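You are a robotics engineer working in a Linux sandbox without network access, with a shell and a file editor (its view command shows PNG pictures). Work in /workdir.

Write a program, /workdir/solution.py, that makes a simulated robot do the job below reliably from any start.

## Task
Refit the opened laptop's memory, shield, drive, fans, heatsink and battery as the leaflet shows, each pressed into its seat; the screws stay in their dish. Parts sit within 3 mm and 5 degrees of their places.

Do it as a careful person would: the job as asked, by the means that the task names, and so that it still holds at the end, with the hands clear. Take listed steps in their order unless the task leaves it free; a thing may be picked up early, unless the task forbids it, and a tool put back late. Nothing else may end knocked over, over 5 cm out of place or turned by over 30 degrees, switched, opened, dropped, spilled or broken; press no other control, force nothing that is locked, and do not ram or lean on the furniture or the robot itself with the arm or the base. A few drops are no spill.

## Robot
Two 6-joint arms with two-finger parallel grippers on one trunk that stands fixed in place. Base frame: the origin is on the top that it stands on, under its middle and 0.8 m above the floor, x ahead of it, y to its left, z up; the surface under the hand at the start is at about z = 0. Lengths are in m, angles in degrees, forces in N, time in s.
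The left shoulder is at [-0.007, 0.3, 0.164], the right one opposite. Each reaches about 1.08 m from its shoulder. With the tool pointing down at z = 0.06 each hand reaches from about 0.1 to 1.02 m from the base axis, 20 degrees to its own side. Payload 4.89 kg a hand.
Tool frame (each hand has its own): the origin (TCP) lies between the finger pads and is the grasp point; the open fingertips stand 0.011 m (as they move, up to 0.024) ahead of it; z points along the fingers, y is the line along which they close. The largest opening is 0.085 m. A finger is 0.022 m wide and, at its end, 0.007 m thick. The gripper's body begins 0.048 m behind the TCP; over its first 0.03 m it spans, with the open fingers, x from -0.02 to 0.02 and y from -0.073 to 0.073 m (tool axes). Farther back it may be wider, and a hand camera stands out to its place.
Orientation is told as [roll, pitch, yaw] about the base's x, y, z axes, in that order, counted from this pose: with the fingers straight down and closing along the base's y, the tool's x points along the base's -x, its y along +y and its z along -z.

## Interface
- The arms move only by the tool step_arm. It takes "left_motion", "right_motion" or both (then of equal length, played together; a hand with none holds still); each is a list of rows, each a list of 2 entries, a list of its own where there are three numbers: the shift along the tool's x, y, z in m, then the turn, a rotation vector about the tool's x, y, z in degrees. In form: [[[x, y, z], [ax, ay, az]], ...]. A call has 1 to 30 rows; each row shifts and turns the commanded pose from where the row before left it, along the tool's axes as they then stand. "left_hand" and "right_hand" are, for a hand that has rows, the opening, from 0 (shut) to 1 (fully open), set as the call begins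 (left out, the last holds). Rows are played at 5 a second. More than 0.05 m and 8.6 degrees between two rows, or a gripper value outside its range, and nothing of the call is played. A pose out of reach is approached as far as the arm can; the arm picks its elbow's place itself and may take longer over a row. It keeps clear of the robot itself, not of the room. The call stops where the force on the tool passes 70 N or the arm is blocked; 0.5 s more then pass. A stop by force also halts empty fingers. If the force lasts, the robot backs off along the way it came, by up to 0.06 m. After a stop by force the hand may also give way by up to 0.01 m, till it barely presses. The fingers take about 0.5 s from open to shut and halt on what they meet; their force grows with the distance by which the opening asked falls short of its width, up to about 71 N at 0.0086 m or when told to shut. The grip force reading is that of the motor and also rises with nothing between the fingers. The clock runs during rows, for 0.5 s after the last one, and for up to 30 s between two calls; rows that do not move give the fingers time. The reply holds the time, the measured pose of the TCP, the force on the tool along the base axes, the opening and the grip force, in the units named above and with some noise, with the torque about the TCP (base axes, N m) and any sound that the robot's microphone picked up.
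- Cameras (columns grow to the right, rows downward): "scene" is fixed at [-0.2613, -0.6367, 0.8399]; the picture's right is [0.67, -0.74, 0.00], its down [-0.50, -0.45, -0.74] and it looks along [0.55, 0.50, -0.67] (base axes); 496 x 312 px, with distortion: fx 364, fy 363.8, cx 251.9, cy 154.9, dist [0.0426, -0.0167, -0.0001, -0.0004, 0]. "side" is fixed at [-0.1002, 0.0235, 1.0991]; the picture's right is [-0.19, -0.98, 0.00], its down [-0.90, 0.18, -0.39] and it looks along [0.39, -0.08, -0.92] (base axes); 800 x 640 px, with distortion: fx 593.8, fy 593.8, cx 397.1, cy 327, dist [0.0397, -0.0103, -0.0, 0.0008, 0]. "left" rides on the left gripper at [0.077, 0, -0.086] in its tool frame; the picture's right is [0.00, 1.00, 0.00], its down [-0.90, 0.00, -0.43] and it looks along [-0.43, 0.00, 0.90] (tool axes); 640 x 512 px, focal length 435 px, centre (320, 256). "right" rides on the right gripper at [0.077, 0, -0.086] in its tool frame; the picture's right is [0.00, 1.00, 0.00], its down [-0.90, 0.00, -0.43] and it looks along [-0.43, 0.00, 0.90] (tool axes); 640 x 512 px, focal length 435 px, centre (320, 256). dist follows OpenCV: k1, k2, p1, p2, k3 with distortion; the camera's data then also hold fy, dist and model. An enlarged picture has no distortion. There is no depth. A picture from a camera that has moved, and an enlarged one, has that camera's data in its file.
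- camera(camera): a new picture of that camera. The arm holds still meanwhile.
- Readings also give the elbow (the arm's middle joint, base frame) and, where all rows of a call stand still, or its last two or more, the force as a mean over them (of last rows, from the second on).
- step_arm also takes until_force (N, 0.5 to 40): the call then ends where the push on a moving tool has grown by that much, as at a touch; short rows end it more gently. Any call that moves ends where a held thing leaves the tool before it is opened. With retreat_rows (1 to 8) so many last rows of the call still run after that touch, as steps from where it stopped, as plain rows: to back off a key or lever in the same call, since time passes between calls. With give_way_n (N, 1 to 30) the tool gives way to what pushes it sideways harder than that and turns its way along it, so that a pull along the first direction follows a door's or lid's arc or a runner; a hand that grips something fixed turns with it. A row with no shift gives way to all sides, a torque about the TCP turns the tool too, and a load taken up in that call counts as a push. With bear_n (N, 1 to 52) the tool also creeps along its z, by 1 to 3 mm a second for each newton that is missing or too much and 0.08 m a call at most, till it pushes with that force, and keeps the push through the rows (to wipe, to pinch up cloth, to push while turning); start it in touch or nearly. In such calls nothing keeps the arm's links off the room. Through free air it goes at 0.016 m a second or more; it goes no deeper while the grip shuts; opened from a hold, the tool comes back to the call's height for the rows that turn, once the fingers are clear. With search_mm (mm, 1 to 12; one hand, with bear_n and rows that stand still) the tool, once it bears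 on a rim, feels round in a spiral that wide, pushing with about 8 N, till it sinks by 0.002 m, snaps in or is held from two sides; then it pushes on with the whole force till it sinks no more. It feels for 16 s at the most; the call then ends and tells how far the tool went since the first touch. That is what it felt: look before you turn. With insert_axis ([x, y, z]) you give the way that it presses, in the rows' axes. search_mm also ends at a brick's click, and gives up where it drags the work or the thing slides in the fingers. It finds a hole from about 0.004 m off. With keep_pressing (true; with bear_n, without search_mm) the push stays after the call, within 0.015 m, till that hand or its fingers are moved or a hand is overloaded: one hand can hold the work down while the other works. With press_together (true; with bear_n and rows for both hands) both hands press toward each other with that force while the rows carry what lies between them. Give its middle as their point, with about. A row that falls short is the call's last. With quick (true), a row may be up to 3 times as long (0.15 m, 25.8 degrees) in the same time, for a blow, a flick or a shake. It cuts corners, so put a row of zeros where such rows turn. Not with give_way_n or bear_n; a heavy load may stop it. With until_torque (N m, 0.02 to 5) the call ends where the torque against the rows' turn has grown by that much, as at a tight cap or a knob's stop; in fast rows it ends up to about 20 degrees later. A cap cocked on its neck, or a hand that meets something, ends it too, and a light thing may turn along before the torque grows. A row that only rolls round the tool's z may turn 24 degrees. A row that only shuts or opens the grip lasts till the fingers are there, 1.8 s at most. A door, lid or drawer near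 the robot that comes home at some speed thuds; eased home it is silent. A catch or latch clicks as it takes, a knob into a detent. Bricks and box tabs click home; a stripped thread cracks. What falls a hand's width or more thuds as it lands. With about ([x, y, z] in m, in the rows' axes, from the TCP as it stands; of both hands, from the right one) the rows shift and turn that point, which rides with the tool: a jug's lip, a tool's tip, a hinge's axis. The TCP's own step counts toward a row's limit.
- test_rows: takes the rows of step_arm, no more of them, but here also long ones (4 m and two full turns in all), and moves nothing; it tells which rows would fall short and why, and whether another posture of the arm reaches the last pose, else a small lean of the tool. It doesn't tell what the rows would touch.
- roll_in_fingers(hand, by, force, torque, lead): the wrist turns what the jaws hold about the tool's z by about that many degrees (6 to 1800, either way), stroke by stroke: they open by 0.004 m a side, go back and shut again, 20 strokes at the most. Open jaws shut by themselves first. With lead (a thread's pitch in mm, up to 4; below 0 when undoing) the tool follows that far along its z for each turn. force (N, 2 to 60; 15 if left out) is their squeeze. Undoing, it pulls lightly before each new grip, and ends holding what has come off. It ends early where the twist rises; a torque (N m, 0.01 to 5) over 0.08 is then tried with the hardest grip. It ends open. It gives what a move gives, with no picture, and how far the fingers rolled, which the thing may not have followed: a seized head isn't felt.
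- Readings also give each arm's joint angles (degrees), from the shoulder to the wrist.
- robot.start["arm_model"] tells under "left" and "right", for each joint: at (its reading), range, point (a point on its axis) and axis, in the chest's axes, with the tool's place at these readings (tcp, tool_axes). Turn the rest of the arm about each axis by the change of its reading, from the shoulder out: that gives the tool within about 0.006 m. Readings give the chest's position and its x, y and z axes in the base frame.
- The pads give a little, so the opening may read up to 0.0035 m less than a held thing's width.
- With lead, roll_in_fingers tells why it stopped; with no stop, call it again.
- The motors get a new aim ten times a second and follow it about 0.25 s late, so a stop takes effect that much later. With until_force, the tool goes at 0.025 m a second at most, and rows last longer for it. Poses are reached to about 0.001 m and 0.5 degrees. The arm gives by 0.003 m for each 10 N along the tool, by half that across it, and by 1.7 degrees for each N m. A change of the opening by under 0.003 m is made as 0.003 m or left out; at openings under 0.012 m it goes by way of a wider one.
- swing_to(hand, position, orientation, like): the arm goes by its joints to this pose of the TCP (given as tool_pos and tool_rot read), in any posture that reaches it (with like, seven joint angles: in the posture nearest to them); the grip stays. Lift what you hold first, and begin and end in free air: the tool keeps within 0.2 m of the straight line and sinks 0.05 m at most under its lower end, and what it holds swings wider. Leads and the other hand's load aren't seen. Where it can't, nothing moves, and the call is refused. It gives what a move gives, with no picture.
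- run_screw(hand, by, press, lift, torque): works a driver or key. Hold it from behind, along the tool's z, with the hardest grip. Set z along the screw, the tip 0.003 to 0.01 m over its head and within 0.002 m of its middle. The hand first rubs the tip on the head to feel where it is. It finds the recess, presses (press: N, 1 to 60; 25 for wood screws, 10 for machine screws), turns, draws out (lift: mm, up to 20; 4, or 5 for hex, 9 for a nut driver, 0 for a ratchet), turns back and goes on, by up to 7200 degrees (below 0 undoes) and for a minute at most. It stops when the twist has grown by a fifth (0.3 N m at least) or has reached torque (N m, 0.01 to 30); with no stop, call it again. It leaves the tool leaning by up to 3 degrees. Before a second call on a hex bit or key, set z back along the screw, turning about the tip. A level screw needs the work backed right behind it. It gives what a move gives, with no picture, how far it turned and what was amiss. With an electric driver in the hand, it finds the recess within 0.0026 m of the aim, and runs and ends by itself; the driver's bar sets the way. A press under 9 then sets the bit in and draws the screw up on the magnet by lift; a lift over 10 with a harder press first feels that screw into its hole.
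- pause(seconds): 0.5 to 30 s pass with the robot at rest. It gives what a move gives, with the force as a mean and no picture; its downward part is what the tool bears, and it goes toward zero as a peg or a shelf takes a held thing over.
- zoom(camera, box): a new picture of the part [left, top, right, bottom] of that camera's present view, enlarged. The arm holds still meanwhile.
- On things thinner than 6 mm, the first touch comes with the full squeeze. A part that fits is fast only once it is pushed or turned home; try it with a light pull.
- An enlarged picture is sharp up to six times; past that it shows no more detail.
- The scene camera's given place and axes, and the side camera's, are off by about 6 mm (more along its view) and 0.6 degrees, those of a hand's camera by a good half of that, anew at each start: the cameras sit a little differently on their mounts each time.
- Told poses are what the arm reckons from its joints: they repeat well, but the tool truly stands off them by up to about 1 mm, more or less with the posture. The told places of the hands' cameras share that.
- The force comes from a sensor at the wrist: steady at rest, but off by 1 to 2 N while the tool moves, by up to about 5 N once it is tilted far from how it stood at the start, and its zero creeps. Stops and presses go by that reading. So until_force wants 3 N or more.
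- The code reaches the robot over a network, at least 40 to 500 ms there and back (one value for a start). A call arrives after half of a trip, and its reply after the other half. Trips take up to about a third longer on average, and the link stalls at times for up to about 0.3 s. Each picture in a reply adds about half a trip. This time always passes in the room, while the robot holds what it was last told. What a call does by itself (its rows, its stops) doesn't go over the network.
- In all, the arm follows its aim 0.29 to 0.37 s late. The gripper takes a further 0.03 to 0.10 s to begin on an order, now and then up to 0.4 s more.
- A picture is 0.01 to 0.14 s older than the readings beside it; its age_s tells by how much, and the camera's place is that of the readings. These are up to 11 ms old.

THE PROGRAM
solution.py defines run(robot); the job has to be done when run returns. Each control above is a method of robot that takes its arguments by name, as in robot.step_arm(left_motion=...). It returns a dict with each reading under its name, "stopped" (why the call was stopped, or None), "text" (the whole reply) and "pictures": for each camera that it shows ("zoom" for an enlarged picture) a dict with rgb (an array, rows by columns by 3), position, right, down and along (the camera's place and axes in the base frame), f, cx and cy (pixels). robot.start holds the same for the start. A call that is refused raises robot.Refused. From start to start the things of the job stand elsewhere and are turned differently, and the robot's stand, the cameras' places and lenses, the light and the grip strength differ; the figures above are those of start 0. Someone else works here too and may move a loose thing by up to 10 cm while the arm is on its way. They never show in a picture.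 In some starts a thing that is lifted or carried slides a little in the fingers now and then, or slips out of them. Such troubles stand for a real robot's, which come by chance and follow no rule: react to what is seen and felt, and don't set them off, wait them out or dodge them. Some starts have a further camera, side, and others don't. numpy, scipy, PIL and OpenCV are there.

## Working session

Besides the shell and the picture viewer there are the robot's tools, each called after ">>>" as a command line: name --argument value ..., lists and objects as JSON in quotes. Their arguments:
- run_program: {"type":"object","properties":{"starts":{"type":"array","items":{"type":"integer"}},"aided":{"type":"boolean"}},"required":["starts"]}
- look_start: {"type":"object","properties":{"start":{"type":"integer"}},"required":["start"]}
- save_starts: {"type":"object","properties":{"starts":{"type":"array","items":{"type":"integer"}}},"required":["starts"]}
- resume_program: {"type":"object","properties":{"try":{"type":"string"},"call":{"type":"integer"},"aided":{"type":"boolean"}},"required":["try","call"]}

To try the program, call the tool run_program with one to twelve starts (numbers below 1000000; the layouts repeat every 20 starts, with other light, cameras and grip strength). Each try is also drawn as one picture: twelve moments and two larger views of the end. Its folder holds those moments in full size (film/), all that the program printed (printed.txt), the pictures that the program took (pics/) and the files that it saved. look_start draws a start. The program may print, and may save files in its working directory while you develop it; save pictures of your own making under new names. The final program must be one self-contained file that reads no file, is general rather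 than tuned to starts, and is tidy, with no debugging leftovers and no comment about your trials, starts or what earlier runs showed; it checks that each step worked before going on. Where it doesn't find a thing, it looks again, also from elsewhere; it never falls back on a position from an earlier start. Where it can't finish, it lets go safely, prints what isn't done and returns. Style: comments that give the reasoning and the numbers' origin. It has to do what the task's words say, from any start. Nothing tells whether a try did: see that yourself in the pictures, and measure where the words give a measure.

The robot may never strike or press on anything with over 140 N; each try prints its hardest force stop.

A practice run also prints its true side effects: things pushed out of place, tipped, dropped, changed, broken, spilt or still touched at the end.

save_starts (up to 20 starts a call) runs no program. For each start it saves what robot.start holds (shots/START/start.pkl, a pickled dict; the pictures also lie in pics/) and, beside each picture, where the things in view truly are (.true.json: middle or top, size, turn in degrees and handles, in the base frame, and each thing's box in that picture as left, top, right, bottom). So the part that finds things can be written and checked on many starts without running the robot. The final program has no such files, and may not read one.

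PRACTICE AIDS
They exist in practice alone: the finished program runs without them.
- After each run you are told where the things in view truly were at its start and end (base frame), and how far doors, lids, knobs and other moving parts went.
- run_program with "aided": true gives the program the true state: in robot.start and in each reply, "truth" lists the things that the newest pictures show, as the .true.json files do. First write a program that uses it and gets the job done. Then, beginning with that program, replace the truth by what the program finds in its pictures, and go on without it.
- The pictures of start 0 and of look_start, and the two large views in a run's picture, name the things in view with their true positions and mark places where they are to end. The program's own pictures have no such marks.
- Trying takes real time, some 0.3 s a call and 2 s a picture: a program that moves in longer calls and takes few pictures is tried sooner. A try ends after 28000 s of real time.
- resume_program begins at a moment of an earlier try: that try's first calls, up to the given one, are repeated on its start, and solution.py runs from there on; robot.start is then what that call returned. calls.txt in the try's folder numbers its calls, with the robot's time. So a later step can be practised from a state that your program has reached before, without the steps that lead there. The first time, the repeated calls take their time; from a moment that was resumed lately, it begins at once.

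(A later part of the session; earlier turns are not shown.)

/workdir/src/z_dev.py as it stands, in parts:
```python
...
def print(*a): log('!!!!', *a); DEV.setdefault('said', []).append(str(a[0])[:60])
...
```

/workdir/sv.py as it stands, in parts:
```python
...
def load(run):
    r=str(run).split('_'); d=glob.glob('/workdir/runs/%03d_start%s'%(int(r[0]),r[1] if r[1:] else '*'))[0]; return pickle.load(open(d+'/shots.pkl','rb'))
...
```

```bash
cd /workdir && sed -n 420,530p src/e_job.py; echo ------; cat src/c_vision.py
```

```text
        arm, hold = self.plan(lambda turn, lean: level((0, 0, 0), turn) @ on_tips(lean, width), [place], width)
        if hold is None:
            raise Trouble(f'neither hand reaches the {part.name}')
        self.use(arm)
        arm.travel(raised(place @ hold, 0.02), CLEAR, width)
        arm.descend(raised(place @ hold, 0.005))
        if not arm.lower(0.016):
            raise Trouble(f'the {part.name} is not under the fingers')

    def slide(self, part):
        """Draws the part to its seat under the fingertips, whose rubber holds better than what it lies on."""
        self.touch(part, (0, 0, 0), min(OPEN, np.ptp(part.drawing.outline[:, 1]) - 0.022))  # spread, to turn it too
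        arm = self.arm
        goal = flat(self.laptop @ part.seat) @ inverse(flat(self.places[part])) @ arm.pose
        goal[2, 3] = arm.pose[2, 3]
        arm.move(goal, stride=0.003, **arm.bearing(4))
        arm.shift(UP * 0.03, 0.005)

    def loose(self):
        """How many parts in the laptop are not fast: the newest, less one for each snap and plus one for each pop."""
        sounds = self.link.sounds[self.hushed:]
        return 1 - sounds.count('snap') + sounds.count('pop')

    def press(self, part, spot, forces):
        """Pushes harder and harder until something snaps; gives how high over its seat the spot stood at first."""
        before, force = self.loose(), 0
        self.touch(part, spot)
        proud = self.height() - carry(self.laptop @ part.seat, spot)[2]
        for harder in forces:
            if self.loose() < before:
                break
            force = harder
            self.arm.push(force)
        # Eased off by steps: an arm that springs back all at once drags the part out of its seat again.
        for step in [step for step in (25, 10, 2) if step < force]:
            self.arm.push(step)
        self.arm.shift(UP * 0.03, 0.005)
        return proud

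    def press_beside(self, part, forces, allowed):
        """A pop does not tell which part came loose, so they are pressed in turn until no more than allowed are."""
        for other in part.beside:
            if self.loose() > allowed and 'pop' in self.link.sounds[self.hushed:]:
                self.places[other] = self.laptop @ self.seated[other]
                self.press(other, other.middle, forces)

    def fasten(self, part, force):
        """Presses the part in, and again those beside it that it levers out; gives whether all of them are fast."""
        for end in part.ends:
            if self.loose() > 0:
                self.press(part, end, [force])
        for effort in range(1, 4):
            heard = len(self.link.sounds)
            self.press_beside(part, PUSHES[:effort], 1)
            if self.loose() > 0:
                proud = self.press(part, part.middle, PUSHES)
                self.press_beside(part, PUSHES[:effort], 0)
            if self.loose() <= 0:
                return True
            if len(self.link.sounds) == heard and (effort == 3 or proud > PROUD or not part.beside):
                return proud < PROUD  # all is down and takes the full push in silence: a snap went unheard
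        return False

    def refit(self, part):
        """Looks, does what the part's place calls for, and looks again, until it is fast in its seat."""
        fast, forces, slides = False, [], 0
        for _ in range(20):
            try:
                views, offset = self.inspect(part)
                miss = part.miss(offset)
                if (fast or self.loose() <= 0) and miss < 0.003:
                    self.seated[part], self.hushed = part.seat @ offset, len(self.link.sounds)
                    return
                fast = False
                if miss < 0.002 and forces:
                    fast = self.fasten(part, forces.pop(0))
                elif miss < 0.012 and part.slides and slides < 3:
                    forces, slides = [20], slides + 1
                    self.slide(part)
                else:
                    arm, hold = self.plan_carry(part, self.places[part])
                    if hold is None:
                        raise Trouble(f'neither hand reaches both the {part.name} and its seat')
                    if arm is self.arm:
                        forces, slides = [20], 0
                        self.place(part, self.pick(part, hold, views))
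            except Trouble as trouble:
                print(f'{part.name}: {trouble}')
                self.recover(part)
        raise Trouble(f'the {part.name} is not seated')

    def begin(self):
        for arm in self.arms:
            arm.draw_back()
        self.arms[1].park()
        self.find_laptop()


def run(robot):
    job = Job(robot)
    job.begin()
    for part in PARTS:
        job.refit(part)
------
# ---------------------------------------------------------------- seeing

class View:
    """A picture from a hand camera, in which drawings can be searched for and measured."""

    def __init__(self, picture, mount, hand, width):
        self.rgb = cv2.GaussianBlur(picture['rgb'].astype(np.float32), (0, 0), 0.7)
        self.slopes = [cv2.Sobel(self.rgb, -1, *way, scale=1 / 8) for way in ((1, 0), (0, 1))]
        # Most of a picture is plain, so its lower quartile of slopes is the camera's grain.
        self.faint = max(1.0, 3 * np.percentile(np.hypot(*self.slopes).mean(2), 25))
        axes = np.stack([picture['right'], picture['down'], picture['along']], 1)
        self.told = frame(picture['position'], Rotation.from_matrix(axes).as_rotvec(degrees=True))
        self.mount = mount  # the camera's true place on the hand; shared, so calibrating mends old views too
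        self.focal = picture['f']
        self.centre = np.array([picture['cx'], picture['cy']]) - 0.5
        self.clear = np.zeros(self.rgb.shape[:2], np.uint8)
        self.clear[3:-3, 3:-3] = 1
        for side in (-1, 1):
            finger = [(x, side * y, z) for x in (-0.012, 0.012) for y in (width / 2, width / 2 + 0.008)
                      for z in (-tip_ahead(width), 0.02)]
            knuckle = [(x, side * y, 0.025) for x in (-0.015, 0.015) for y in (0.4 * width, width / 2 + 0.045)]
            self.block(self.clear, cv2.convexHull(np.float32(self.pixels(hand, finger + knuckle)))[:, 0])

    @property
    def camera(self):
        return self.told @ self.mount

    def pixels(self, pose, points):
        seen = carry(inverse(self.camera) @ pose, points)
        return self.centre + self.focal * seen[..., :2] / np.maximum(seen[..., 2:], 0.01)

    @staticmethod
    def block(mask, corners):
        corners = [np.int32(np.round(corners))]
        cv2.fillPoly(mask, corners, 0)
        cv2.polylines(mask, corners, True, 0, 7)

    def mask(self, covers):
        """The pixels that neither the fingers nor the (drawing, pose) pairs in covers hide."""
        mask = self.clear.copy()
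        for drawing, pose in covers:
            self.block(mask, self.pixels(pose, drawing.outline))
        return mask

    @staticmethod
    def sample(image, pixels, how=cv2.INTER_LINEAR):
        return cv2.remap(image, np.float32(pixels), None, how)

    def colours(self, pose, x0, x1, y0, y1):
        """Red, green and blue at 49 spots of a patch (mm) on a thing's top."""
        spots = np.stack(np.broadcast_arrays(np.linspace(x0, x1, 7)[None], np.linspace(y0, y1, 7)[:, None], 0), -1)
        return self.sample(self.rgb, self.pixels(pose, spots * MM)).reshape(-1, 3) + 1

    def search(self, drawing, guess, radius, turn, covers=(), count=1):
        """The likeliest poses within radius and turn of the guess, best first.

        The picture is laid flat at the thing's height, and its edge directions are correlated with the
        drawing's. Clutter has no favourite direction and sums to nothing, whatever the light.
        """
        pixel = (self.camera[2, 3] - guess[2, 3]) / self.focal
        cell = max(pixel, np.clip(radius / 8, drawing.size / 120, max(drawing.size / 40, 0.002)))
        half, span, fine = int(drawing.size / cell) + 2, int(radius / cell) + 1, round(cell / pixel)
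        cells = 2 * (half + span) + 1
        axis = ((np.arange(cells * fine) + 0.5) / fine - cells / 2) * cell
        grid = np.stack(np.broadcast_arrays(axis[None], axis[:, None], np.median(drawing.points[:, 2])), -1)
        pixels = self.pixels(level(guess[:3, 3]), grid)
        flat = self.sample(self.rgb, pixels)
        slope = cv2.Sobel(flat, -1, 1, 0, scale=1 / 8) + 1j * cv2.Sobel(flat, -1, 0, 1, scale=1 / 8)
        power = (abs(slope) ** 2).mean(2) + (2 * self.faint) ** 2
        maps = np.dstack([slope.mean(2) / np.sqrt(power), (slope ** 2).mean(2) / power]).view(np.float32)
        maps *= self.sample(self.mask(covers), pixels, cv2.INTER_NEAREST)[..., None]
        maps = cv2.GaussianBlur(cv2.resize(maps, (cells, cells), interpolation=cv2.INTER_AREA), (0, 0), 0.6)
        size = [fft.next_fast_len(cells)] * 2
        spectra = fft.fft2(maps.view(np.complex64).transpose(2, 0, 1), size)

        steps = int(np.radians(turn) * drawing.size / (1.5 * cell)) + 1
        yaws = np.linspace(-turn, turn, 2 * steps + 1)
        best, best_yaw = np.zeros((2, 2 * span + 1, 2 * span + 1))
        for yaw in yaws:
            axes = (level((0, 0, 0), yaw) @ guess)[:3, :3]
            spots = np.round(drawing.points @ axes[:2].T / cell).astype(int) + half
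            outward = drawing.normals @ (axes[0] + 1j * axes[1])
            wanted = np.c_[-drawing.tones * outward, (drawing.tones == 0) * outward ** 2]
            pattern = np.zeros((2, 2 * half + 1, 2 * half + 1), np.complex64)
            np.add.at(pattern, (slice(None), spots[:, 1], spots[:, 0]), wanted.T)
            score = fft.ifft2((spectra * fft.fft2(pattern, size).conj()).sum(0)).real[:2 * span + 1, :2 * span + 1]
            best_yaw[score > best] = yaw
            best = np.maximum(best, score)

        poses = []
        while len(poses) < count and best.max() > 0:
            row, column = np.unravel_index(best.argmax(), best.shape)
            pose = level((0, 0, 0), best_yaw[row, column]) @ guess
            pose[:3, 3] = guess[:3, 3] + cell * np.array([column - span, row - span, 0])
            # A wide search is coarse, too coarse to start a fit from.
            poses += self.search(drawing, pose, 2 * cell, 2 * (yaws[1] - yaws[0]), covers) if span > 16 else [pose]
            cv2.circle(best, (int(column), int(row)), 8, 0, -1)
        return poses

    def anywhere(self, drawing, height, count):
        """The likeliest poses in the whole picture, for a thing at about this height."""
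        eye, way = self.camera[:3, 3], self.camera[:3, :3] @ [0, -0.2, 1]
        return self.search(drawing, level(eye + way * (height - eye[2]) / way[2]), 0.75 * eye[2], 180, count=count)

    def match(self, drawing, pose, reach, mask):
        """Looks across each drawn edge, reach pixels either way, for the edge in the picture.

        Gives the drawn points in sight, where each is seen, the way across it, and which were found.
        """
        points = drawing.points.copy()
        eye = (inverse(pose) @ self.camera)[:3, 3]
        # Where a side wall faces the camera, the outline that shows is its lower edge.
        points[:, 2] -= drawing.walls * (((eye - points) * drawing.normals).sum(1) > 0)
        pixels = self.pixels(pose, points)
        sight = self.sample(mask, pixels[None], cv2.INTER_NEAREST)[0] > 0
        points, pixels, tones = points[sight], pixels[sight], drawing.tones[sight, None]
        if not sight.any():
            return points, pixels, pixels, sight[sight]
        along = self.pixels(pose, points + MM * np.cross(UP, drawing.normals[sight])) - pixels
        along /= np.linalg.norm(along, axis=1, keepdims=True)
        across = along[:, ::-1] * [-1, 1]
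        offsets = np.arange(-reach - 1., reach + 2)
        rungs = pixels[:, None] + offsets[:, None] * across[:, None]
        slopes = np.stack([sum(self.sample(image, rungs + k * along[:, None], cv2.INTER_CUBIC) for k in (-2, 0, 2))
                           for image in self.slopes], -1) / 3
        rise, crosswise = (np.einsum('nkcd,nd->nkc', slopes, way) for way in (across, along))
        strength = np.where(tones, -tones * rise.mean(2), np.sqrt((rise ** 2).mean(2)))
        before, here, after = strength[:, :-2], strength[:, 1:-1], strength[:, 2:]
        peaks = (here > before) & (here >= after) & (here > self.faint + 2 * abs(crosswise[:, 1:-1]).mean(2))
        merit = peaks * np.sqrt(abs(here)) * np.exp(-(offsets[1:-1] / (reach + 1)) ** 2)
        pick = np.arange(len(points)), merit.argmax(1)
        bend = np.minimum(before - 2 * here + after, -1e-6)[pick]
        shift = offsets[1:-1][pick[1]] + np.clip(0.5 * (before - after)[pick] / bend, -0.5, 0.5)
        return points, pixels + shift[:, None] * across, across, merit[pick] > 0


def fit(drawing, guess, views, covers=(), play=(0.002, 1.), whole=0.2):
    """Refines a pose by least squares over the edges; gives it with the share of them that fit.

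    play is how far height (m) and tilt (degrees) are expected to differ from the guess. A few edges fit
    anywhere, so the share is counted out of at least the part whole of the drawing, in sight or not.
    """
    spread = [0.02, 0.02, play[0], play[1], play[1], 20.]
    masks = [view.mask(covers) for view in views]

    def posed(x):
        return guess @ frame(*np.split(x * spread, 2))

    def misses(x):
        pose = posed(x)
        return np.concatenate([((view.pixels(pose, points) - seen) * across).sum(1)[found]
                               for view, (points, seen, across, found) in zip(views, matches)])

    def costs(x):
        # Stray edges count less and less; neighbouring points err together, so ten count as one.
        miss = misses(x) / (0.3 * reach)
        return np.r_[miss / (1 + miss ** 2) ** 0.4 / np.sqrt(10), x]

    x = np.zeros(6)
    for reach in (6, 4, 3, 2, 2):
        matches = [view.match(drawing, posed(x), reach, mask) for view, mask in zip(views, masks)]
        x = least_squares(costs, x, method='lm', max_nfev=50).x
    in_sight = sum(len(match[0]) for match in matches)
    return posed(x), (abs(misses(x)) < 1).sum() / max(in_sight, whole * len(drawing.points) * len(views))


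def locate(drawing, guess, views, radius, turn, covers=(), **options):
    """The best fit near the guess, and its share: from the guess itself and from what a search turns up."""
    starts = [guess] + views[-1].search(drawing, guess, radius, turn, covers, count=2)
    found = [fit(drawing, start, views, covers, **options) for start in starts]
    # Long straight edges fit all along their length, so the guess is left only for something clearly better.
    return max(found, key=lambda item: item[1] + 0.02 * (item is found[0]))
```

```bash
cd /workdir && cat src/z_dev.py; echo -----; cat goon.py; echo -----; cat res.py; echo ----; cat last.sh lg.sh; echo ----; cat pth.py; echo; cat sv.py; nproc; free -g
```

```text
# ======================================================================== development only
import pickle, time as _time, traceback
np.set_printoptions(precision=2, suppress=True, linewidth=170)
DEV = dict(n=0, link=None, shots={}, states={}, cpu=0)
NAMES = {id(v): k for k, v in list(globals().items()) if isinstance(v, Drawing)}
def ps(T): return 'None' if T is None else '(%.2f %.2f %.2f | %.2f %.2f %.2f)' % (*T[:3, 3] * 1000, *turn_of(T))
import builtins
def log(*a):
    with open('log.txt', 'a') as f: builtins.print('%3d %6.1f' % (DEV['n'], DEV['link'].now['time_s'] if DEV['link'] else 0), *a, file=f)
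def print(*a): log('!!!!', *a); DEV.setdefault('said', []).append(str(a[0])[:60])
def _wrap(owner, name, after):
    old = getattr(owner, name) if not isinstance(owner, dict) else owner[name]
    def new(*a, **k):
        r = old(*a, **k); after(r, *a, **k); return r
    if isinstance(owner, dict): owner[name] = new
    else: setattr(owner, name, new)
def _call(r, link, name, **k):
    if DEV.get('job'): DEV['states'][DEV['n']] = snapshot(DEV['job'])
    DEV['n'] += 1; DEV['link'] = link; DEV['truth'] = r.get('truth') or DEV.get('truth')
    notes = [l[:90] for l in r['text'].split('\n') if l.startswith(('heard', 'stopped'))]
    if name == 'step_arm':
        h = 'left' if 'left_motion' in k else 'right'
        if notes or 'bear_n' in k or 'until_force' in k or (h + '_hand' in k and not np.any(k[h + '_motion'])):
            T = leaning(r[h + '_tool_pos'], *r[h + '_tool_rot'][::-1])
            log('   ', h, {x: round(v, 3) for x, v in k.items() if isinstance(v, (int, float))}, 'tip', carry(T, -UP * tip_ahead(r[h + '_grip_width'])) * 1000, r[h + '_tool_rot'],
                'F', r[h + '_contact_force'], 'w', r[h + '_grip_width'], r[h + '_grasp_force'], [n[:22] + n[30:62] if n.startswith('stopped in') else n for n in notes] or '')
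    if name == 'camera':
        DEV['pic'] = r['pictures'][k['camera']]
_wrap(Link, 'call', _call)
_wrap(Job, '__init__', lambda r, job, robot: DEV.update(job=job, link=job.link))
BY = {p.name: p for p in PARTS}
def snapshot(job):
    return pickle.dumps(dict(laptop=job.laptop, places={p.name: T for p, T in job.places.items()}, seated={p.name: T for p, T in job.seated.items()},
        sounds=list(job.link.sounds), hushed=job.hushed, arm=job.arm.name, arms={a.name: (a.mount, a.calibrated) for a in job.arms}))
def restore(robot, state, n):
    robot.start.setdefault('arm_model', {h: dict(point=[[0.06, y, -0.1639]]) for h, y in (('left', 0.42), ('right', -0.42))})
    job, s = Job(robot), pickle.loads(state); DEV['n'] = n
    job.laptop = s['laptop']; job.places = {BY[k]: T for k, T in s['places'].items()}; job.seated = {BY[k]: T for k, T in s['seated'].items()}
    job.link.sounds += s.get('sounds', ['snap'] * len(job.seated)); DEV['ns'] = len(job.link.sounds); job.hushed = s.get('hushed', len(job.seated))
    for a in job.arms:
        a.mount[:], a.calibrated = s['arms'][a.name]
        if a.name == s['arm']: job.arm = a
    return job
def truth(*names):
    for t in DEV['truth'] or []:
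        if any(n in t['name'] for n in names) and 'blue' not in t['name']: log('   TRUE', t['name'], t['centre'], t.get('yaw'), t.get('tilt'), t.get('foot_top_z'))
def _look(v, arm):
    v.n = DEV['n']
    DEV['shots'][v.n] = dict(jpg=cv2.imencode('.png', DEV['pic']['rgb'])[1], cam={k: x for k, x in DEV['pic'].items() if k != 'rgb'}, arm=arm.name, hand=arm.pose, width=arm.width, mount=arm.mount.copy(), truth=DEV['truth'], fits=[])
_wrap(Arm, 'look', _look)
def _locate(r, drawing, guess, views, radius, turn, covers=(), **k):
    log('  locate', NAMES[id(drawing)], [v.n for v in views], ps(r[0]), '%.2f' % r[1], 'moved', ps(inverse(guess) @ r[0]))
    for v in views: DEV['shots'][v.n]['fits'].append(dict(name=NAMES[id(drawing)], pose=r[0], share=r[1], guess=guess, views=[v.n for v in views], covers=[(NAMES[id(d)], T) for d, T in covers], options=k, radius=radius, turn=turn))
_wrap(globals(), 'locate', _locate)
_wrap(Bench, 'spot_laptop', lambda r, job, v: log('  spot laptop', v.n, ps(r)))
_wrap(Bench, 'spot_part', lambda r, job, part, v: log('  spot', part.name, v.n, ps(r)))
_wrap(Arm, 'push', lambda r, arm, f: DEV.setdefault('pushes', []).append('%d:%.2f%s' % (f, DEV['job'].height() * 1000, '' if DEV.get('ns', 0) == len(arm.link.sounds) else str(arm.link.sounds[DEV.get('ns', 0):]))) or DEV.update(ns=len(arm.link.sounds)))
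_wrap(Job, 'touch', lambda r, job, part, spot, *a: DEV.update(pushes=['t:%.2f%s' % (job.height() * 1000, job.link.sounds[DEV.get('ns', 0):] or '')], ns=len(job.link.sounds)))
_wrap(Job, 'press', lambda r, job, part, spot, forces: log('PRESSED', part.name, '%.0f' % (spot[1] * 1000), 'proud %.2f' % (r * 1000), 'loose', job.loose(), job.arm.name, job.arm.read('tool_rot')[1], *DEV['pushes'], job.link.sounds[DEV['ns']:] or ''))
_wrap(Bench, 'calibrate', lambda r, job, g: log('calibrated', r, job.arm.name, ps(job.arm.mount), 'laptop', ps(job.laptop)))
_wrap(Job, 'sight_both', lambda r, job, part, held: log(' offset', part.name, ps(job.offset(part, job.arm.pose @ r[0])), 'held', ps(r[0]), r[1]))
_wrap(Job, 'inspect', lambda r, job, part: (log(' INSPECT', part.name, job.arm.name, ps(r[1])), truth(TRUE[part.name])))
_wrap(Job, 'refit', lambda r, job, part: log('==== SEATED', part.name, ps(inverse(part.seat) @ job.seated[part])))
TRUE = {'memory': 'memory module', 'drive': 'teal ssd', 'shield': 'shield', 'brown fan': 'brown cool', 'black fan': 'black cool', 'heatsink': 'heatsink', 'battery': 'laptop battery'}
for _n in ('slide', 'pick', 'place'):
    def _pre(old, n=_n):
        def new(job, part, *a): log('>>', n, part.name); return old(job, part, *a)
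        return new
    setattr(Job, _n, _pre(getattr(Job, _n)))
def peek(job, name, point, yaw, lean, dist=0.14, k=3):
    arm = job.arm; P = carry(job.laptop, np.multiply(point, MM))
    pose = leaning((0, 0, 0), yaw, lean); pose[:3, 3] = P - carry(pose, CAMERA + dist * np.array([0.24, 0, -0.97]))
    if not arm.reaches(pose): log('peek out of reach', name); return
    arm.travel(pose, 0.06, OPEN); v = arm.look(); u = v.pixels(np.eye(4), P)
    box = [int(u[0] - 320 / k), int(u[1] - 256 / k), int(u[0] + 320 / k), int(u[1] + 256 / k)]
    cv2.imwrite('z_%s.png' % name, job.link.call('zoom', camera=arm.name, box=box)['pictures']['zoom']['rgb'][..., ::-1])
def probe(job, point, yaw=0, forces=(8,), back=True):
    arm = job.arm; goal = level(carry(job.laptop, np.multiply(point, MM)) + UP * tip_ahead(0), yaw_of(job.laptop) + yaw)
    arm.travel(raised(goal, 0.02), 0.06, 0); arm.descend(raised(goal, 0.006)); arm.lower(0.012); z = [arm.tip[2] * 1000]; h = len(job.link.sounds)
    done = []
    for f in forces:
        arm.push(f) if f <= 52 else arm.rows([arm.row(-UP * MM)] * 4 + [STILL] * 4); z.append(arm.tip[2] * 1000); z.append('F%.0f' % arm.read('contact_force')[2]); new = job.link.sounds[h:]; z += new; h = len(job.link.sounds)
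        if new[-1:] == ['snap']: break
        done.append(f)
    for f in [x for x in done[::-1] if x < 50] + [2]:
        arm.push(f); z.append(arm.tip[2] * 1000); z += job.link.sounds[h:]; h = len(job.link.sounds)
    arm.shift(UP * 0.02, 0.005); log('PROBE', point, ['%.2f' % x if not isinstance(x, str) else x for x in z], job.link.sounds[h:])
def drag(job, point, ways, yaw=0, force=6):
    arm = job.arm; goal = level(carry(job.laptop, np.multiply(point, MM)) + UP * tip_ahead(0), yaw_of(job.laptop) + yaw)
    arm.travel(raised(goal, 0.02), 0.06, 0); arm.descend(raised(goal, 0.006)); arm.lower(0.012); t0 = arm.tip; out = []
    for w in [(0, 0)] + ways + [None]:
        if w is None: arm.push(2)
        else: arm.rows([arm.row(np.multiply((*w, 0), MM))] + [STILL] * 3, **arm.bearing(force))
        d = (arm.tip - t0) * 1000; F = arm.read('contact_force'); out.append('%.1f,%.1f z%.2f F%.1f,%.1f,%.0f' % (d[0], d[1], arm.tip[2] * 1000, *F))
    arm.shift(UP * 0.02, 0.005); log('PROBE drag', point, ' | '.join(out))
def pinch(job, spot, width, ways, force=4, z=0.014):
    arm = job.arm; P = flat(job.places[BY['heatsink']]); p = carry(P, np.multiply((*spot, 0), MM)); p[2] = z + tip_ahead(width * MM)
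    goal = level(p, yaw_of(P) + 90)
    arm.travel(raised(goal, 0.02), 0.06, (width + 5) * MM); arm.descend(raised(goal, 0.006)); arm.descend(goal); arm.fingers((width - 3) * MM); t0 = arm.tip; out = ['w %.1f g %.0f off %s' % (arm.width * 1000, arm.read('grasp_force'), (arm.pose - goal)[:3, 3] * 1000)]
    for w in [(0, 0)] + ways + [None]:
        if w is None: arm.push(1.5)
        else: arm.rows([arm.row(np.multiply((*w, 0), MM))] + [STILL] * 3, **arm.bearing(force))
        d = (arm.tip - t0) * 1000; F = arm.read('contact_force'); out.append('%.1f,%.1f z%.2f F%.1f,%.1f,%.0f' % (d[0], d[1], arm.tip[2] * 1000, *F))
    arm.fingers(arm.width + 0.003); arm.shift(UP * 0.02, 0.005); log('PROBE pinch', spot, ' | '.join(out))
def height(job, pts, yaw=0):
    arm = job.arm; out = []
    for i, point in enumerate(pts):
        goal = level(carry(job.laptop, np.multiply((*point, 19), MM)) + UP * tip_ahead(0), yaw_of(job.laptop) + yaw)
        arm.travel(goal, 0.06, 0) if i == 0 else arm.move(goal, stride=0.015)
        arm.lower(0.014); t = carry(inverse(job.laptop), arm.tip) * 1000; out.append('%.0f,%.0f: %.1f' % (t[0], t[1], arm.tip[2] * 1000)); arm.shift(UP * (0.02 - arm.tip[2]))
    log('PROBE h', yaw, ' | '.join(out))
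def tap(job, part, spot):
    job.touch(part, np.multiply(spot, MM)); h = job.height() * 1000; job.arm.shift(UP * 0.01); log('TAP', spot, '%.2f' % h, job.link.sounds[DEV['ns']:]); return h
def sweep(job, part, start, way, z, yaw=0):
    """start: fingertip middle in the seat's frame"""
    arm = job.arm; S = job.laptop @ part.seat; p = carry(S, np.multiply((*start, 0), MM)); p[2] = z * MM + tip_ahead(0)
    goal = level(p, yaw_of(S) + yaw); arm.travel(raised(goal, 0.012), 0.06, 0); arm.descend(goal); out = []
    for w in [(0, 0)] + way:
        arm.rows([arm.row(np.multiply((*w, 0)[:3], MM)), STILL, STILL]); t = carry(inverse(S), arm.tip) * 1000
        out.append('%.1f,%.1f z%.1f F%.1f,%.1f,%.1f' % (t[0], t[1], arm.tip[2] * 1000, *arm.read('contact_force')) + str(job.link.sounds[DEV['ns']:] or '')); DEV['ns'] = len(job.link.sounds)
    arm.shift(UP * 0.015); log('SWEEP', ' | '.join(out))
_run = run
def run(robot):
    t = _time.time()
    try:
        globals().get('dev_run', _run)(robot)
    except Exception:
        log(traceback.format_exc(limit=-4)); builtins.print(traceback.format_exc(limit=0)[-150:])
    DEV['states'][DEV['n']] = snapshot(DEV['job'])
    pickle.dump(DEV['shots'], open('shots.pkl', 'wb')); pickle.dump(DEV['states'], open('states.pkl', 'wb'))
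    job = DEV['job']
    builtins.print('real %.0f s; %d troubles; ' % (_time.time() - t, len(DEV.get('said', []))) + ''.join(x[0] for x in job.link.sounds), len(job.seated), 'seated')
def sidegrip(job, part, width, squeeze, y=0, force=0, yaw=90, back=0):
    views, off = job.inspect(part); arm = job.arm; P = flat(job.places[part]); w = width * MM
    arm, hold = job.plan(lambda turn, lean: level((0, y * MM, 0), yaw + turn) @ on_tips(lean, w), [P], w)
    goal = P @ hold
    arm.travel(raised(goal, 0.02), CLEAR, w + 0.006); arm.descend(raised(goal, 0.004)); t = arm.lower(0.012); arm.rows([STILL] * 2)
    out = ['top %.1f touch %s tip %.2f F%.1f' % (P[2, 3] * 1000, t, job.height() * 1000, arm.read('contact_force')[2])]
    if force: arm.push(force); out.append('bear %.2f' % (job.height() * 1000))
    if back: arm.shift(UP * back * MM)
    def note(n): out.append('%s z%.2f w%.1f g%.0f F%.1f' % (n, job.height() * 1000, arm.width * 1000, arm.read('grasp_force'), arm.read('contact_force')[2]))
    arm.fingers(w - squeeze * MM); note('shut'); here = arm.pose
    arm.shift(UP * 0.006, 0.001); arm.rows([STILL] * 2); note('up6')
    if arm.read('grasp_force') > 3:
        for way in (0.06, 0), (-0.06, 0), (0, 0.04), (0, -0.04), (0.06, 0), (-0.06, 0):
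            arm.shift(np.array([*way, 0.01 if way == (0.06, 0) else -0.01 if way == (-0.06, 0) else 0]), 0.02)
            if arm.read('grasp_force') < 3: break
        arm.rows([STILL] * 10); note('moved')
        arm.lower(0.03)
    job.places[part] = arm.pose @ inverse(here) @ P
    job.let_go(); log('SIDE', width, squeeze, y, force, ' | '.join(out))
def leangrip(job, part, width, squeeze, lean, y=0, force=0, yaw=90, zoom=None):
    views, off = job.inspect(part); arm = job.arm; P = flat(job.places[part]); w = width * MM
    holds = [level((0, y * MM, 0), yaw + turn) @ on_tips(l, w) for l in (lean, -lean) for turn in (0, 180)]
    holds = [h for h in holds if all(arm.reaches(raised(P @ h, z), w) for z in (0, 0.05)) and carry(P @ h, CAMERA)[2] > 0.08]
    if not holds: log('no hold', lean); return
    goal = P @ holds[0]
    arm.travel(raised(goal, 0.02), CLEAR, w + 0.006); arm.descend(raised(goal, 0.004)); t = arm.lower(0.012); arm.rows([STILL] * 2)
    out = [str(arm.read('tool_rot')), 'top %.1f touch %s tip %.2f F%.1f' % (P[2, 3] * 1000, t, job.height() * 1000, arm.read('contact_force')[2])]
    if force: arm.push(force); out.append('bear %.2f' % (job.height() * 1000))
    def note(n): out.append('%s z%.2f w%.1f g%.0f F%.1f' % (n, job.height() * 1000, arm.width * 1000, arm.read('grasp_force'), arm.read('contact_force')[2]))
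    arm.fingers(w - squeeze * MM); note('shut'); here = arm.pose
    if zoom: cv2.imwrite('z_%s.png' % zoom, job.link.call('zoom', camera=arm.name, box=[240, 190, 400, 318])['pictures']['zoom']['rgb'][..., ::-1])
    arm.shift(UP * (0.006 + force * 0.0003), 0.001); arm.rows([STILL] * 2); note('up6')
    if arm.read('grasp_force') > 3:
        for way in (0.06, 0), (-0.06, 0), (0, 0.04), (0, -0.04), (0.06, 0), (-0.06, 0):
            arm.shift(np.array([*way, 0.01 if way == (0.06, 0) else -0.01 if way == (-0.06, 0) else 0]), 0.02)
            if arm.read('grasp_force') < 3: break
        arm.rows([STILL] * 10); note('moved')
        arm.lower(0.03)
    job.places[part] = arm.pose @ inverse(here) @ P
    job.let_go(); log('SIDE', width, squeeze, lean, y, force, ' | '.join(out))
-----

def dev_run(robot):
    job = Job(robot); job.begin()
    for part in PARTS:
        try: job.refit(part)
        except Trouble as t: print(t)
-----
# res.py RUN CALL < body : builds solution.py that goes on from that call with the job's state
import sys,pickle,glob,os,textwrap
r,call=sys.argv[1].split('_'),int(sys.argv[2]); d=glob.glob('/workdir/runs/%03d_start%s'%(int(r[0]),r[1] if r[1:] else '*'))[0]
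st=pickle.load(open(d+'/states.pkl','rb'))[call]
open('/workdir/extra.py','w').write('\ndef dev_run(robot):\n    job = restore(robot, %r, %d); arm = job.arm\n'%(st,call)+textwrap.indent(sys.stdin.read(),'    '))
os.system('/workdir/mk.sh dev extra.py'); print(os.path.relpath(d,'/workdir'),call)
----
#!/bin/sh
cd /workdir; date; for d in $(ls -d runs/$(ls runs | tail -1 | cut -c1-3)_*); do echo "== $d"; grep -v "  locate \|TRUE\| tip \[\|  spot${1:+\|$1}" $d/log.txt | sed 's/^ *\([0-9]*\) *[0-9.]* */\1 /; s/  */ /g' | cut -c1-${W:-260}; done
#!/bin/sh
# lg.sh RUN_startS [from] [to] : the main lines of the log;  with V=1 also the moves
f=$(ls /workdir/runs/*$1/log.txt)
if [ -n "$V" ]; then pat="  locate "; else pat="  locate \|TRUE\| tip \[\| offset "; fi
( [ -n "$L" ] && cat $f || grep -v "$pat" $f; [ -z "$V" ] && grep "heard\|blocked" $f ) | sort -n -s -k1,1 | awk -v a=${2:-0} -v b=${3:-99999} '$1+0>=a && $1+0<=b' | sed 's/^ *\([0-9]*\) *[0-9.]* */\1 /; s/ROW[0-9]*he force on the tool changed by*/touch/; s/stopped in row [0-9]* (.\{0,8\}he force on the tool changed by*/touch/; s/  */ /g; s/{.until_force.: 3.5}/dn/' | cut -c1-170
----
import pickle,numpy as np,types
exec(''.join(open('src/%s.py'%f).read() for f in ('a_head','b_draw0','b_draw1','c_vision','d_arm','e_job')))
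np.set_printoptions(precision=3,suppress=True,linewidth=170)
class R: start={'chest position':[0,0,0.1639],'arm_model':{h:dict(point=[[0.06,y,-0.1639]]) for h,y in(('left',0.42),('right',-0.42))}}; Refused=Exception
def mkjob():
    return Job(R)
if __name__=='__main__':
  for run,n in (('083_start38',366),('083_start38',345),('083_start22',None)):
    S=pickle.load(open('runs/%s/shots.pkl'%run,'rb')); st=pickle.load(open('runs/%s/states.pkl'%run,'rb'))
    if n is None: n=min(k for k,s in S.items() if any(f['name']=='HEATSINK' and f['pose'][2,3]>0.045 for f in s['fits']))
    s=S[n]; job=mkjob(); arm=job.arms[0]; lap=pickle.loads(st[n])['laptop']; H=PARTS[5]
    held=inverse(s['hand'])@s['fits'][0]['pose']; goal=raised(lap@H.seat,0.038)@inverse(held)
    a,b=arm.unwound(s['hand']),arm.unwound(goal); print(run,n,a,b)
    for step in np.linspace(a,b,23)[1:14]:
        p=leaning(step[:3],*step[3:]); e=arm.ease(p,0.016); print(p[:2,3],e[:2,3],np.array(arm.posture(e)),wrap(yaw_of(e)-arm.posture(e)[0]).round())

# show views of a run with their fits:  sv.py run n1 n2 ... [-c crop] [-k scale]
import sys,pickle,glob,cv2,numpy as np
import dv
from dv import *
def load(run):
    r=str(run).split('_'); d=glob.glob('/workdir/runs/%03d_start%s'%(int(r[0]),r[1] if r[1:] else '*'))[0]; return pickle.load(open(d+'/shots.pkl','rb'))
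def view_of(s,mount=None):
    p=dict(s['cam']); p['rgb']=cv2.imdecode(s['jpg'],1)
    return View(p,s['mount'] if mount is None else mount,s['hand'],s['width'])
if __name__=='__main__':
    a=sys.argv[1:]; raw='-r' in a; crop='-c' in a; k=2
    if '-k' in a: k=float(a[a.index('-k')+1]); del a[a.index('-k'):a.index('-k')+2]
    a=[x for x in a if x[0]!='-']; S=load(a[0]); ims=[]
    for n in map(int,a[1:]):
        s=S[n]; v=view_of(s); im=cv2.resize(np.uint8(255*(cv2.imdecode(s['jpg'],1)/255)**0.75),None,fx=k,fy=k,interpolation=cv2.INTER_CUBIC)[...,::-1].copy()
        if not raw:
            for f in s['fits']:
                im=overlay(v,getattr(dv,f['name']),f['pose'],k,[(getattr(dv,d),T) for d,T in f['covers']],im)
        ims.append(im)
    mont(ims,'v/a.png',min(len(ims),2 if len(ims)<5 else 3),None,a[1:])
2
               total        used        free      shared  buff/cache   available
Mem:               3           0           3           0           0           3
Swap:              0           0           0
```

```bash
cd /workdir && cat src/b_draw0.py; cut -c1-200 src/b_draw1.py; python3 - <<'EOF'
import json,glob
f=sorted(glob.glob('shots/0/pics/*scene*.true.json')+glob.glob('shots/0/*scene*.true.json'))
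print(f)
t=json.load(open(f[0]))
t=t if isinstance(t,list) else t.get('things',t)
for x in t: print({k:v for k,v in x.items() if k not in('box',)})
EOF
```

```text
# ---------------------------------------------------------------- drawings of the things

BRIGHT, DARK, EITHER = 1, -1, 0  # the inside of an edge against what lies outside it


def line(corners, z, tone=EITHER, wall=0., inset=0.):
    """Edge samples (mm) along corners that run anticlockwise round the inside; wall is the drop outside."""
    corners = np.c_[corners, np.full(len(corners), z)]
    rows = []
    for a, b in zip(corners, corners[1:]):
        length = np.linalg.norm(b - a)
        way = (b - a) / length
        outward = np.cross(way, UP)
        count = max(1, round((length - 2) / 1.5) + 1)
        for s in np.linspace(1, length - 1, count):  # 1.5 mm apart, and clear of the blurred corners
            rows.append([*(a + s * way - inset * outward), *outward, tone, wall])
    return rows


def box(x0, x1, y0, y1, z, tone=EITHER, wall=0.):
    return line([(x0, y0), (x1, y0), (x1, y1), (x0, y1), (x0, y0)], z, tone, wall)


def ring(x, y, r, z, tone=EITHER):
    angles = np.linspace(0, 2 * np.pi, max(12, round(4 * r)), endpoint=False)
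    return [[x + r * c, y + r * s, z, c, s, 0, tone, 0] for c, s in zip(np.cos(angles), np.sin(angles))]


def fan(corners):
    """A fan's dark housing, the paler top plate just inside that, and the hub."""
    return [line(corners, 0, DARK, 6), line(corners, 0, BRIGHT, inset=0.9), ring(0, 0, 13.1, -0.5, BRIGHT)]


class Drawing:
    """The edges by which a thing is known, and the outline of what it covers."""

    def __init__(self, edges, outline=None):
        rows = np.concatenate(edges)
        self.points, self.normals = rows[:, :3] * MM, rows[:, 3:6]
        self.tones, self.walls = rows[:, 6], rows[:, 7] * MM
        self.size = np.linalg.norm(self.points, axis=1).max()
        flat = cv2.convexHull(np.float32(rows[:, :2]))[:, 0] if outline is None else np.array(outline)
        self.outline = np.c_[flat, np.zeros(len(flat))] * MM


# All in mm, measured from pictures of the things themselves. The laptop's origin is on the bench under its
# middle, x from the hinges to the battery bay, y to the left. A part's origin is on its top face, and its axes
# are the laptop's once it is seated.
LAPTOP = Drawing([
    # memory bed and its pad, processors, a strip between them, the drive's socket
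    box(-96.3, -53.3, -7.8, 67.5, 9.9, BRIGHT), box(-76.8, -60.9, -0.1, 59.8, 10, DARK),
    box(-41.9, -17.7, 14.1, 51.2, 9.7), box(-69.4, -42.2, -59.8, -32.7, 9.6),
    box(-72.1, -39.7, -12.8, -11.5, 10.6, BRIGHT), box(-123, -99.8, 35.7, 40.6, 13.7, DARK, 4),
    # screw bosses and screws
    *(ring(x, y, 2.3, 12, BRIGHT) for x, y in (
        (-13.2, 58.7), (-10.2, 21.8), (-45.6, -5.5), (-27.7, -50.7), (-56.5, -79.4), (-76.4, -31),
        (-70.4, 130), (13.7, -140.6), (-8.4, -76.9), (-110.9, -44.4))),
    ring(13.8, 11.8, 4.3, 10.5, BRIGHT), ring(13.4, -63.9, 4.1, 10.6, BRIGHT), ring(-70.6, 109.5, 3.6, 10.4, BRIGHT),
    # chips and plugs
    box(-5.1, 2.4, 70.7, 78, 10.2, DARK), box(-3.4, 3.7, -34.4, -27.2, 10.2, DARK),
    box(-5.7, 0.7, -12.4, -6.5, 10.3, DARK), box(-19.7, -13.8, -70.7, -65.5, 10.2, DARK),
    box(-114.3, -107.1, 54.7, 62.1, 10.2, DARK), box(8.8, 15.1, 50.5, 68.5, 11.8, DARK, 2),
    box(1.1, 6.6, -71.8, -64.4, 11.7, DARK, 2),
    # ribbon cables
    line([(21, 17.1), (58, 16.5)], 8.8, BRIGHT), line([(58, 27.6), (21, 27.8)], 8.9, BRIGHT),
    line([(40.5, 88), (40.7, 155)], 8.3, BRIGHT), line([(34.4, 155), (34.1, 88)], 8.3, BRIGHT),
    line([(54.9, -159.5), (55, -87.4), (41, -88)], 8.7, BRIGHT), line([(30, -20.6), (61, -20.6)], 8.7, BRIGHT),
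    # labels and brackets
    box(46.5, 58.6, -13.3, -1, 8.8, BRIGHT), box(82.4, 93.7, -162, -151.8, 8.5, BRIGHT),
    box(77.7, 87.5, 11.3, 21.6, 8.7, BRIGHT), box(51.2, 61.4, -85.6, -64.7, 8, BRIGHT),
    box(-120.4, -108.6, -81.9, -65.5, 11.3, BRIGHT), box(-101.6, -98.3, 71.7, 97, 11.7, BRIGHT),
    box(16.5, 29.1, -163.8, -137.3, 9.6, BRIGHT), line([(32.6, 132), (32.1, 159.7), (19.6, 159.5)], 9.1, BRIGHT),
    box(63.3, 84.9, 160.6, 165.6, 11.4, BRIGHT), box(-111.7, -103.2, -100.2, -91.3, 12.5, BRIGHT),
    # the right hinge with its screws, and the corner beside it
    line([(-95.6, -121.2), (-112.8, -120.7), (-112.4, -155.2), (-101.9, -155), (-101.1, -136)], 11.1),
    ring(-107.1, -137.3, 1.9, 11.9, BRIGHT), ring(-104, -131.2, 1.5, 11.6, DARK), ring(-109.5, -144.1, 1.5, 11.6, DARK),
    box(-109.9, -105, -169.2, -164, 10.1, DARK), box(-100.2, -94.7, -139.1, -135.3, 11.2, BRIGHT),
    line([(-83, -175), (-83.1, -165.3), (-96, -165.3), (-96.1, -175)], 13.6),
    # where the green board meets the dark film and the fan bays
    line([(14.2, 98.6), (6.6, 91.3), (-0.5, 86.3), (-8.8, 82.9), (-5.6, 62.7), (3.2, 46), (4.1, -1), (-13.7, -1.8),
          (-14, -12.1), (-21, -11.3), (-26.1, -50.1), (-25.3, -77.4), (-13.4, -78.4), (-3.2, -81.4), (5, -86.6),
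          (11.4, -93.7)], 9.9, BRIGHT),
    line([(-90.2, -155.8), (-91.6, -115.2), (-93.7, -38.1), (-98.1, -37.1), (-97.8, 33.2)], 9.9, BRIGHT),
], outline=[(-127, -181), (127, -181), (127, 181), (-127, 181)])

MEMORY = Drawing([  # board, label, chip, contacts
    line([(-15, -33.8), (15, -33.8), (15, 33.8), (-15, 33.8)], 0, EITHER, 0.8), box(-3.6, 7.6, -14, 27, 0.9, BRIGHT),
    box(-3.9, 8.2, -29.7, -18, 0.8, DARK), box(-15, -12, -32.6, 32.6, 0, BRIGHT)])

DRIVE = Drawing([  # board, sticker, contacts, gilt notch
    box(-10.9, 10.9, -40, 40, 0, EITHER, 0.8), box(3.1, 8.5, -37.2, -31.9, 0, BRIGHT),
    line([(-9.5, 37.6), (10, 37.6)], 0, BRIGHT), line([(4, -40), (2.9, -37), (0, -35.8), (-2.9, -37), (-4, -40)], 0, BRIGHT)])

SHIELD = Drawing([  # can, printed mark
    box(-20.9, 20.9, -37, 37, 0, EITHER, 4), box(-20.8, 20.8, -36.9, 36.9, 0),
    line([(2, -8.7), (8, -9.7), (7.9, -5.4), (2.8, -4.2), (2, -8.7)], 0, DARK)])

BROWN_FAN = Drawing(fan([
    (32.9, 32.9), (-49.5, 31.2), (-50.2, 2.6), (-48.4, -9.2), (-43.7, -18.9), (-37.3, -26.7), (-28, -33),
    (-18.2, -36.2), (-7, -37.4), (4.3, -36.2), (14.8, -32.3), (23.7, -26.2), (29.7, -18.7), (33.2, -10.3),
    (34.1, -2.3), (32.7, 6.3), (29.6, 12.4)]))

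BLACK_FAN = Drawing(fan([
    (31, -17.6), (33.9, -12.4), (35.1, -4.4), (34.7, 4.2), (32.5, 13.5), (26.8, 24.4), (19.8, 30.8), (7.7, 35.6),
    (-4.5, 37.8), (-16.5, 36.8), (-28, 33.3), (-37.7, 26.7), (-45.1, 17.8), (-49.8, 7.8), (-51.2, -1.2),
    (-50.1, -10.9), (-50.4, -32), (32, -34.1)]))

HEATSINK = Drawing([
    # pipes and fins
    line([(-33.7, 164.1), (-40.6, 158.8), (-45.8, 151.4), (-48.5, 142), (-48.8, 109.8), (-46.4, 101.5), (-41.7, 94.1),
          (-9.4, 67.6)], -0.6, DARK, 1.5),
    line([(1, 72), (-35.1, 101.4), (-39, 109.7), (-38.8, 139.2)], -0.6, DARK, 1.5),
    line([(-52.7, -70), (-52, -140.2), (-47.7, -151.8), (-40.6, -160.3), (-32.6, -165.2)], -0.7, DARK, 1.5),
    line([(-32.7, -145.6), (-35.3, -139.3), (-36.4, -74.4), (-34.8, -69.9)], -0.4, DARK, 1.5),
    line([(-30.8, 151.6), (49, 153)], -0.3, DARK, 5), line([(56.3, 152.6), (56.5, 170.6)], 0.2, DARK),
    line([(55.2, -168), (55.2, -155)], 0.3, DARK),
    # the pipes' flat tops, which still show inside the dark laptop
    line([(8.5, 69.2), (10.2, -14.9), (8.8, -21.3), (4.6, -26.9), (-42.8, -55.2), (-48.7, -61.6), (-51.6, -70),
          (-51, -136.9), (-49, -146.8), (-41.7, -157.9), (-29.8, -165.6)], -0.6, BRIGHT),
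    line([(-46.1, -85.5), (-46.3, -70.5), (-43.7, -63.5), (-38.9, -58.9), (7.7, -31), (13.2, -24.5), (15.8, -16.4),
          (14.3, 69.2)], -0.4, BRIGHT),
    line([(-12.5, -49), (-35.3, -62), (-40.7, -67.4), (-42.6, -74.7), (-42.3, -85.5)], -0.5, BRIGHT),
    line([(-28.6, -150.4), (-34.2, -144.7), (-36.5, -137.1), (-37.5, -73.3), (-34.8, -67.5), (-9.9, -53.1)],
         -0.4, BRIGHT),
    line([(50.4, -162.9), (-23.1, -161.4)], -0.9, BRIGHT), line([(50.4, -154.3), (-23.1, -152.9)], -0.8, BRIGHT),
    line([(50.8, 171.7), (-22, 167.2)], 0.3, BRIGHT),
    # plates and spring arms
    line([(-7.3, 64.7), (-10.4, 55.5), (-8.7, 2)], -2.3, DARK, 0.5),
    line([(-4.2, -10.5), (-35, -11.7), (-35.2, -25.4)], -2.6, DARK, 0.5),
    line([(-42.6, -35.2), (-56.6, -35.5), (-55.9, -67.5)], -2.2, DARK, 0.5),
    line([(-14.9, -76.8), (-3.6, -61.9), (8.2, -53.8)], -1.6, DARK, 0.5),
    line([(12.9, -54), (13.3, -61.7), (29, -61.6), (29.6, -12.9), (21.8, -12.8)], -2.3, DARK, 0.5),
    line([(21.9, 0), (40.8, 0.6), (40.8, 47.4), (19.9, 46.5)], -2.3, DARK, 0.5),
    line([(19.7, 64.2), (19.2, 73.9), (2.8, 72.5)], -2.3, DARK, 0.5),
    # label, black pads, copper ring
    box(-48.6, -38.3, -137.6, -86.3, 0.7, BRIGHT), box(-6.5, -1.5, -17.5, -10.7, -1.9, DARK),
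    box(-42.8, -37.5, 139.1, 145, 0, DARK), ring(27.6, 23.4, 3.5, -1, BRIGHT),
], outline=[(57, 176), (-34, 176), (-49, 145), (-49, 103), (-10, 66), (-11, -10), (-35, -11), (-57, -35), (-53, -145),
            (-33, -178), (57, -178), (57, -146), (-35, -143), (-35, -72), (-19, -82), (12, -58), (30, -62), (30, 0),
            (41, 0), (41, 47), (20, 74), (1, 73), (-38, 106), (-38, 148), (57, 151)])

BATTERY = Drawing([  # body, label, plug
    box(-31, 31, -142, 142, 0, DARK, 6), box(-15.3, 15.1, -130.3, -93.5, 0, BRIGHT),
    box(-57.3, -52.9, 54.8, 70.8, -2.7, BRIGHT),
    # In the hand its ends are out of sight: the lead's white wire and the marks between the cells stand in for them.
    line([(-52, 61.5), (-42, 60.9), (-32, 58.7)], -1.8, BRIGHT), line([(-32, 60.9), (-42, 63.1), (-52, 63.7)], -1.8, BRIGHT),
    *(line([(x, y + side * 0.55), (x - side * 6, y + side * 0.55)], 0, DARK)
      for y in (-71, 71) for side in (-1, 1) for x in (side * 3 - 27.5, side * 3 + 27.5)),
], outline=[(31, 142), (-31, 142), (-31, 71), (-58, 71), (-58, 53), (-31, 53), (-31, -142), (31, -142)])


['shots/0/pics/000_scene.true.json']
{'name': 'memory module', 'centre': [0.235, 0.12, 0.016], 'size': [0.067, 0.03, 0.003], 'yaw': -90.0, 'tilt': 0, 'foot_top_z': [0.015, 0.018]}
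{'name': 'memory shield', 'centre': [0.17, 0.12, 0.013], 'size': [0.074, 0.043, 0.004], 'yaw': -90.0, 'tilt': 0, 'foot_top_z': [0.011, 0.015]}
{'name': 'teal ssd', 'centre': [0.203, 0.025, 0.016], 'size': [0.08, 0.022, 0.002], 'yaw': 0.0, 'tilt': 0, 'foot_top_z': [0.015, 0.017]}
{'name': 'brown cooling fan', 'centre': [0.191, 0.317, 0.018], 'size': [0.071, 0.091, 0.006], 'yaw': -90.0, 'tilt': 0, 'foot_top_z': [0.015, 0.021]}
{'name': 'black cooling fan', 'centre': [0.195, 0.227, 0.018], 'size': [0.081, 0.086, 0.006], 'yaw': -90.0, 'tilt': 0, 'foot_top_z': [0.015, 0.021]}
{'name': 'heatsink', 'centre': [0.342, 0.181, 0.016], 'size': [0.353, 0.113, 0.007], 'yaw': -90.0, 'tilt': 1, 'foot_top_z': [0.01, 0.022]}
{'name': 'laptop battery', 'centre': [0.474, -0.43, 0.005], 'size': [0.284, 0.088, 0.006], 'yaw': -90.0, 'tilt': 2, 'foot_top_z': [0.0, 0.009]}
{'name': 'bit magnetiser', 'centre': [0.435, -0.021, 0.01], 'size': [0.025, 0.053, 0.019], 'yaw': -90.0, 'tilt': 0, 'foot_top_z': [0.0, 0.019]}
{'name': 'laptop leaflet', 'centre': [0.584, -0.058, 0.133], 'size': [0.42, 0.193, 0.265], 'yaw': -90.0, 'tilt': 0, 'foot_top_z': [0.0, 0.265]}
{'name': 'laptop parts rest', 'centre': [0.265, 0.175, 0.008], 'size': [0.39, 0.26, 0.015], 'yaw': -90.0, 'tilt': 0, 'foot_top_z': [0.0, 0.015]}
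{'name': 'red screwdriver', 'centre': [0.33, -0.062, 0.007], 'size': [0.016, 0.014, 0.132], 'yaw': 98.0, 'tilt': 90, 'foot_top_z': [0.0, 0.014]}
{'name': 'drive tester', 'centre': [0.59, -0.66, 0.012], 'size': [0.11, 0.072, 0.024], 'yaw': -90.0, 'tilt': 0, 'foot_top_z': [0.0, 0.024]}
{'name': 'test button', 'centre': [0.584, -0.693, 0.026], 'moves': 'slides', 'axis': [0.0, 0.0, -1.0], 'now': -0.0, 'shut_open': [0.0, 0.002]}
{'name': 'red antenna lead', 'centre': [0.362, -0.503, 0.045], 'handles': [[0.372, -0.503, 0.049]], 'moves': 'turns', 'axis': [0.61, 0.79, 0.0], 'pivot': [0.323, -0.476, 0.016], 'now': 150.0, 'shut_open': [0.0, 150.0]}
{'name': 'drive tester plug', 'centre': [0.728, -0.8, 0.15], 'size': [0.036, 0.04, 0.043], 'yaw': -90.0, 'tilt': 90, 'foot_top_z': [0.13, 0.17]}
{'name': 'right fan wheel', 'centre': [0.203, 0.22, 0.018], 'moves': 'turns', 'axis': [0.0, 0.0, -1.0], 'pivot': [0.203, 0.22, 0.018], 'now': -0.0, 'shut_open': [0.0, 360.0]}
```

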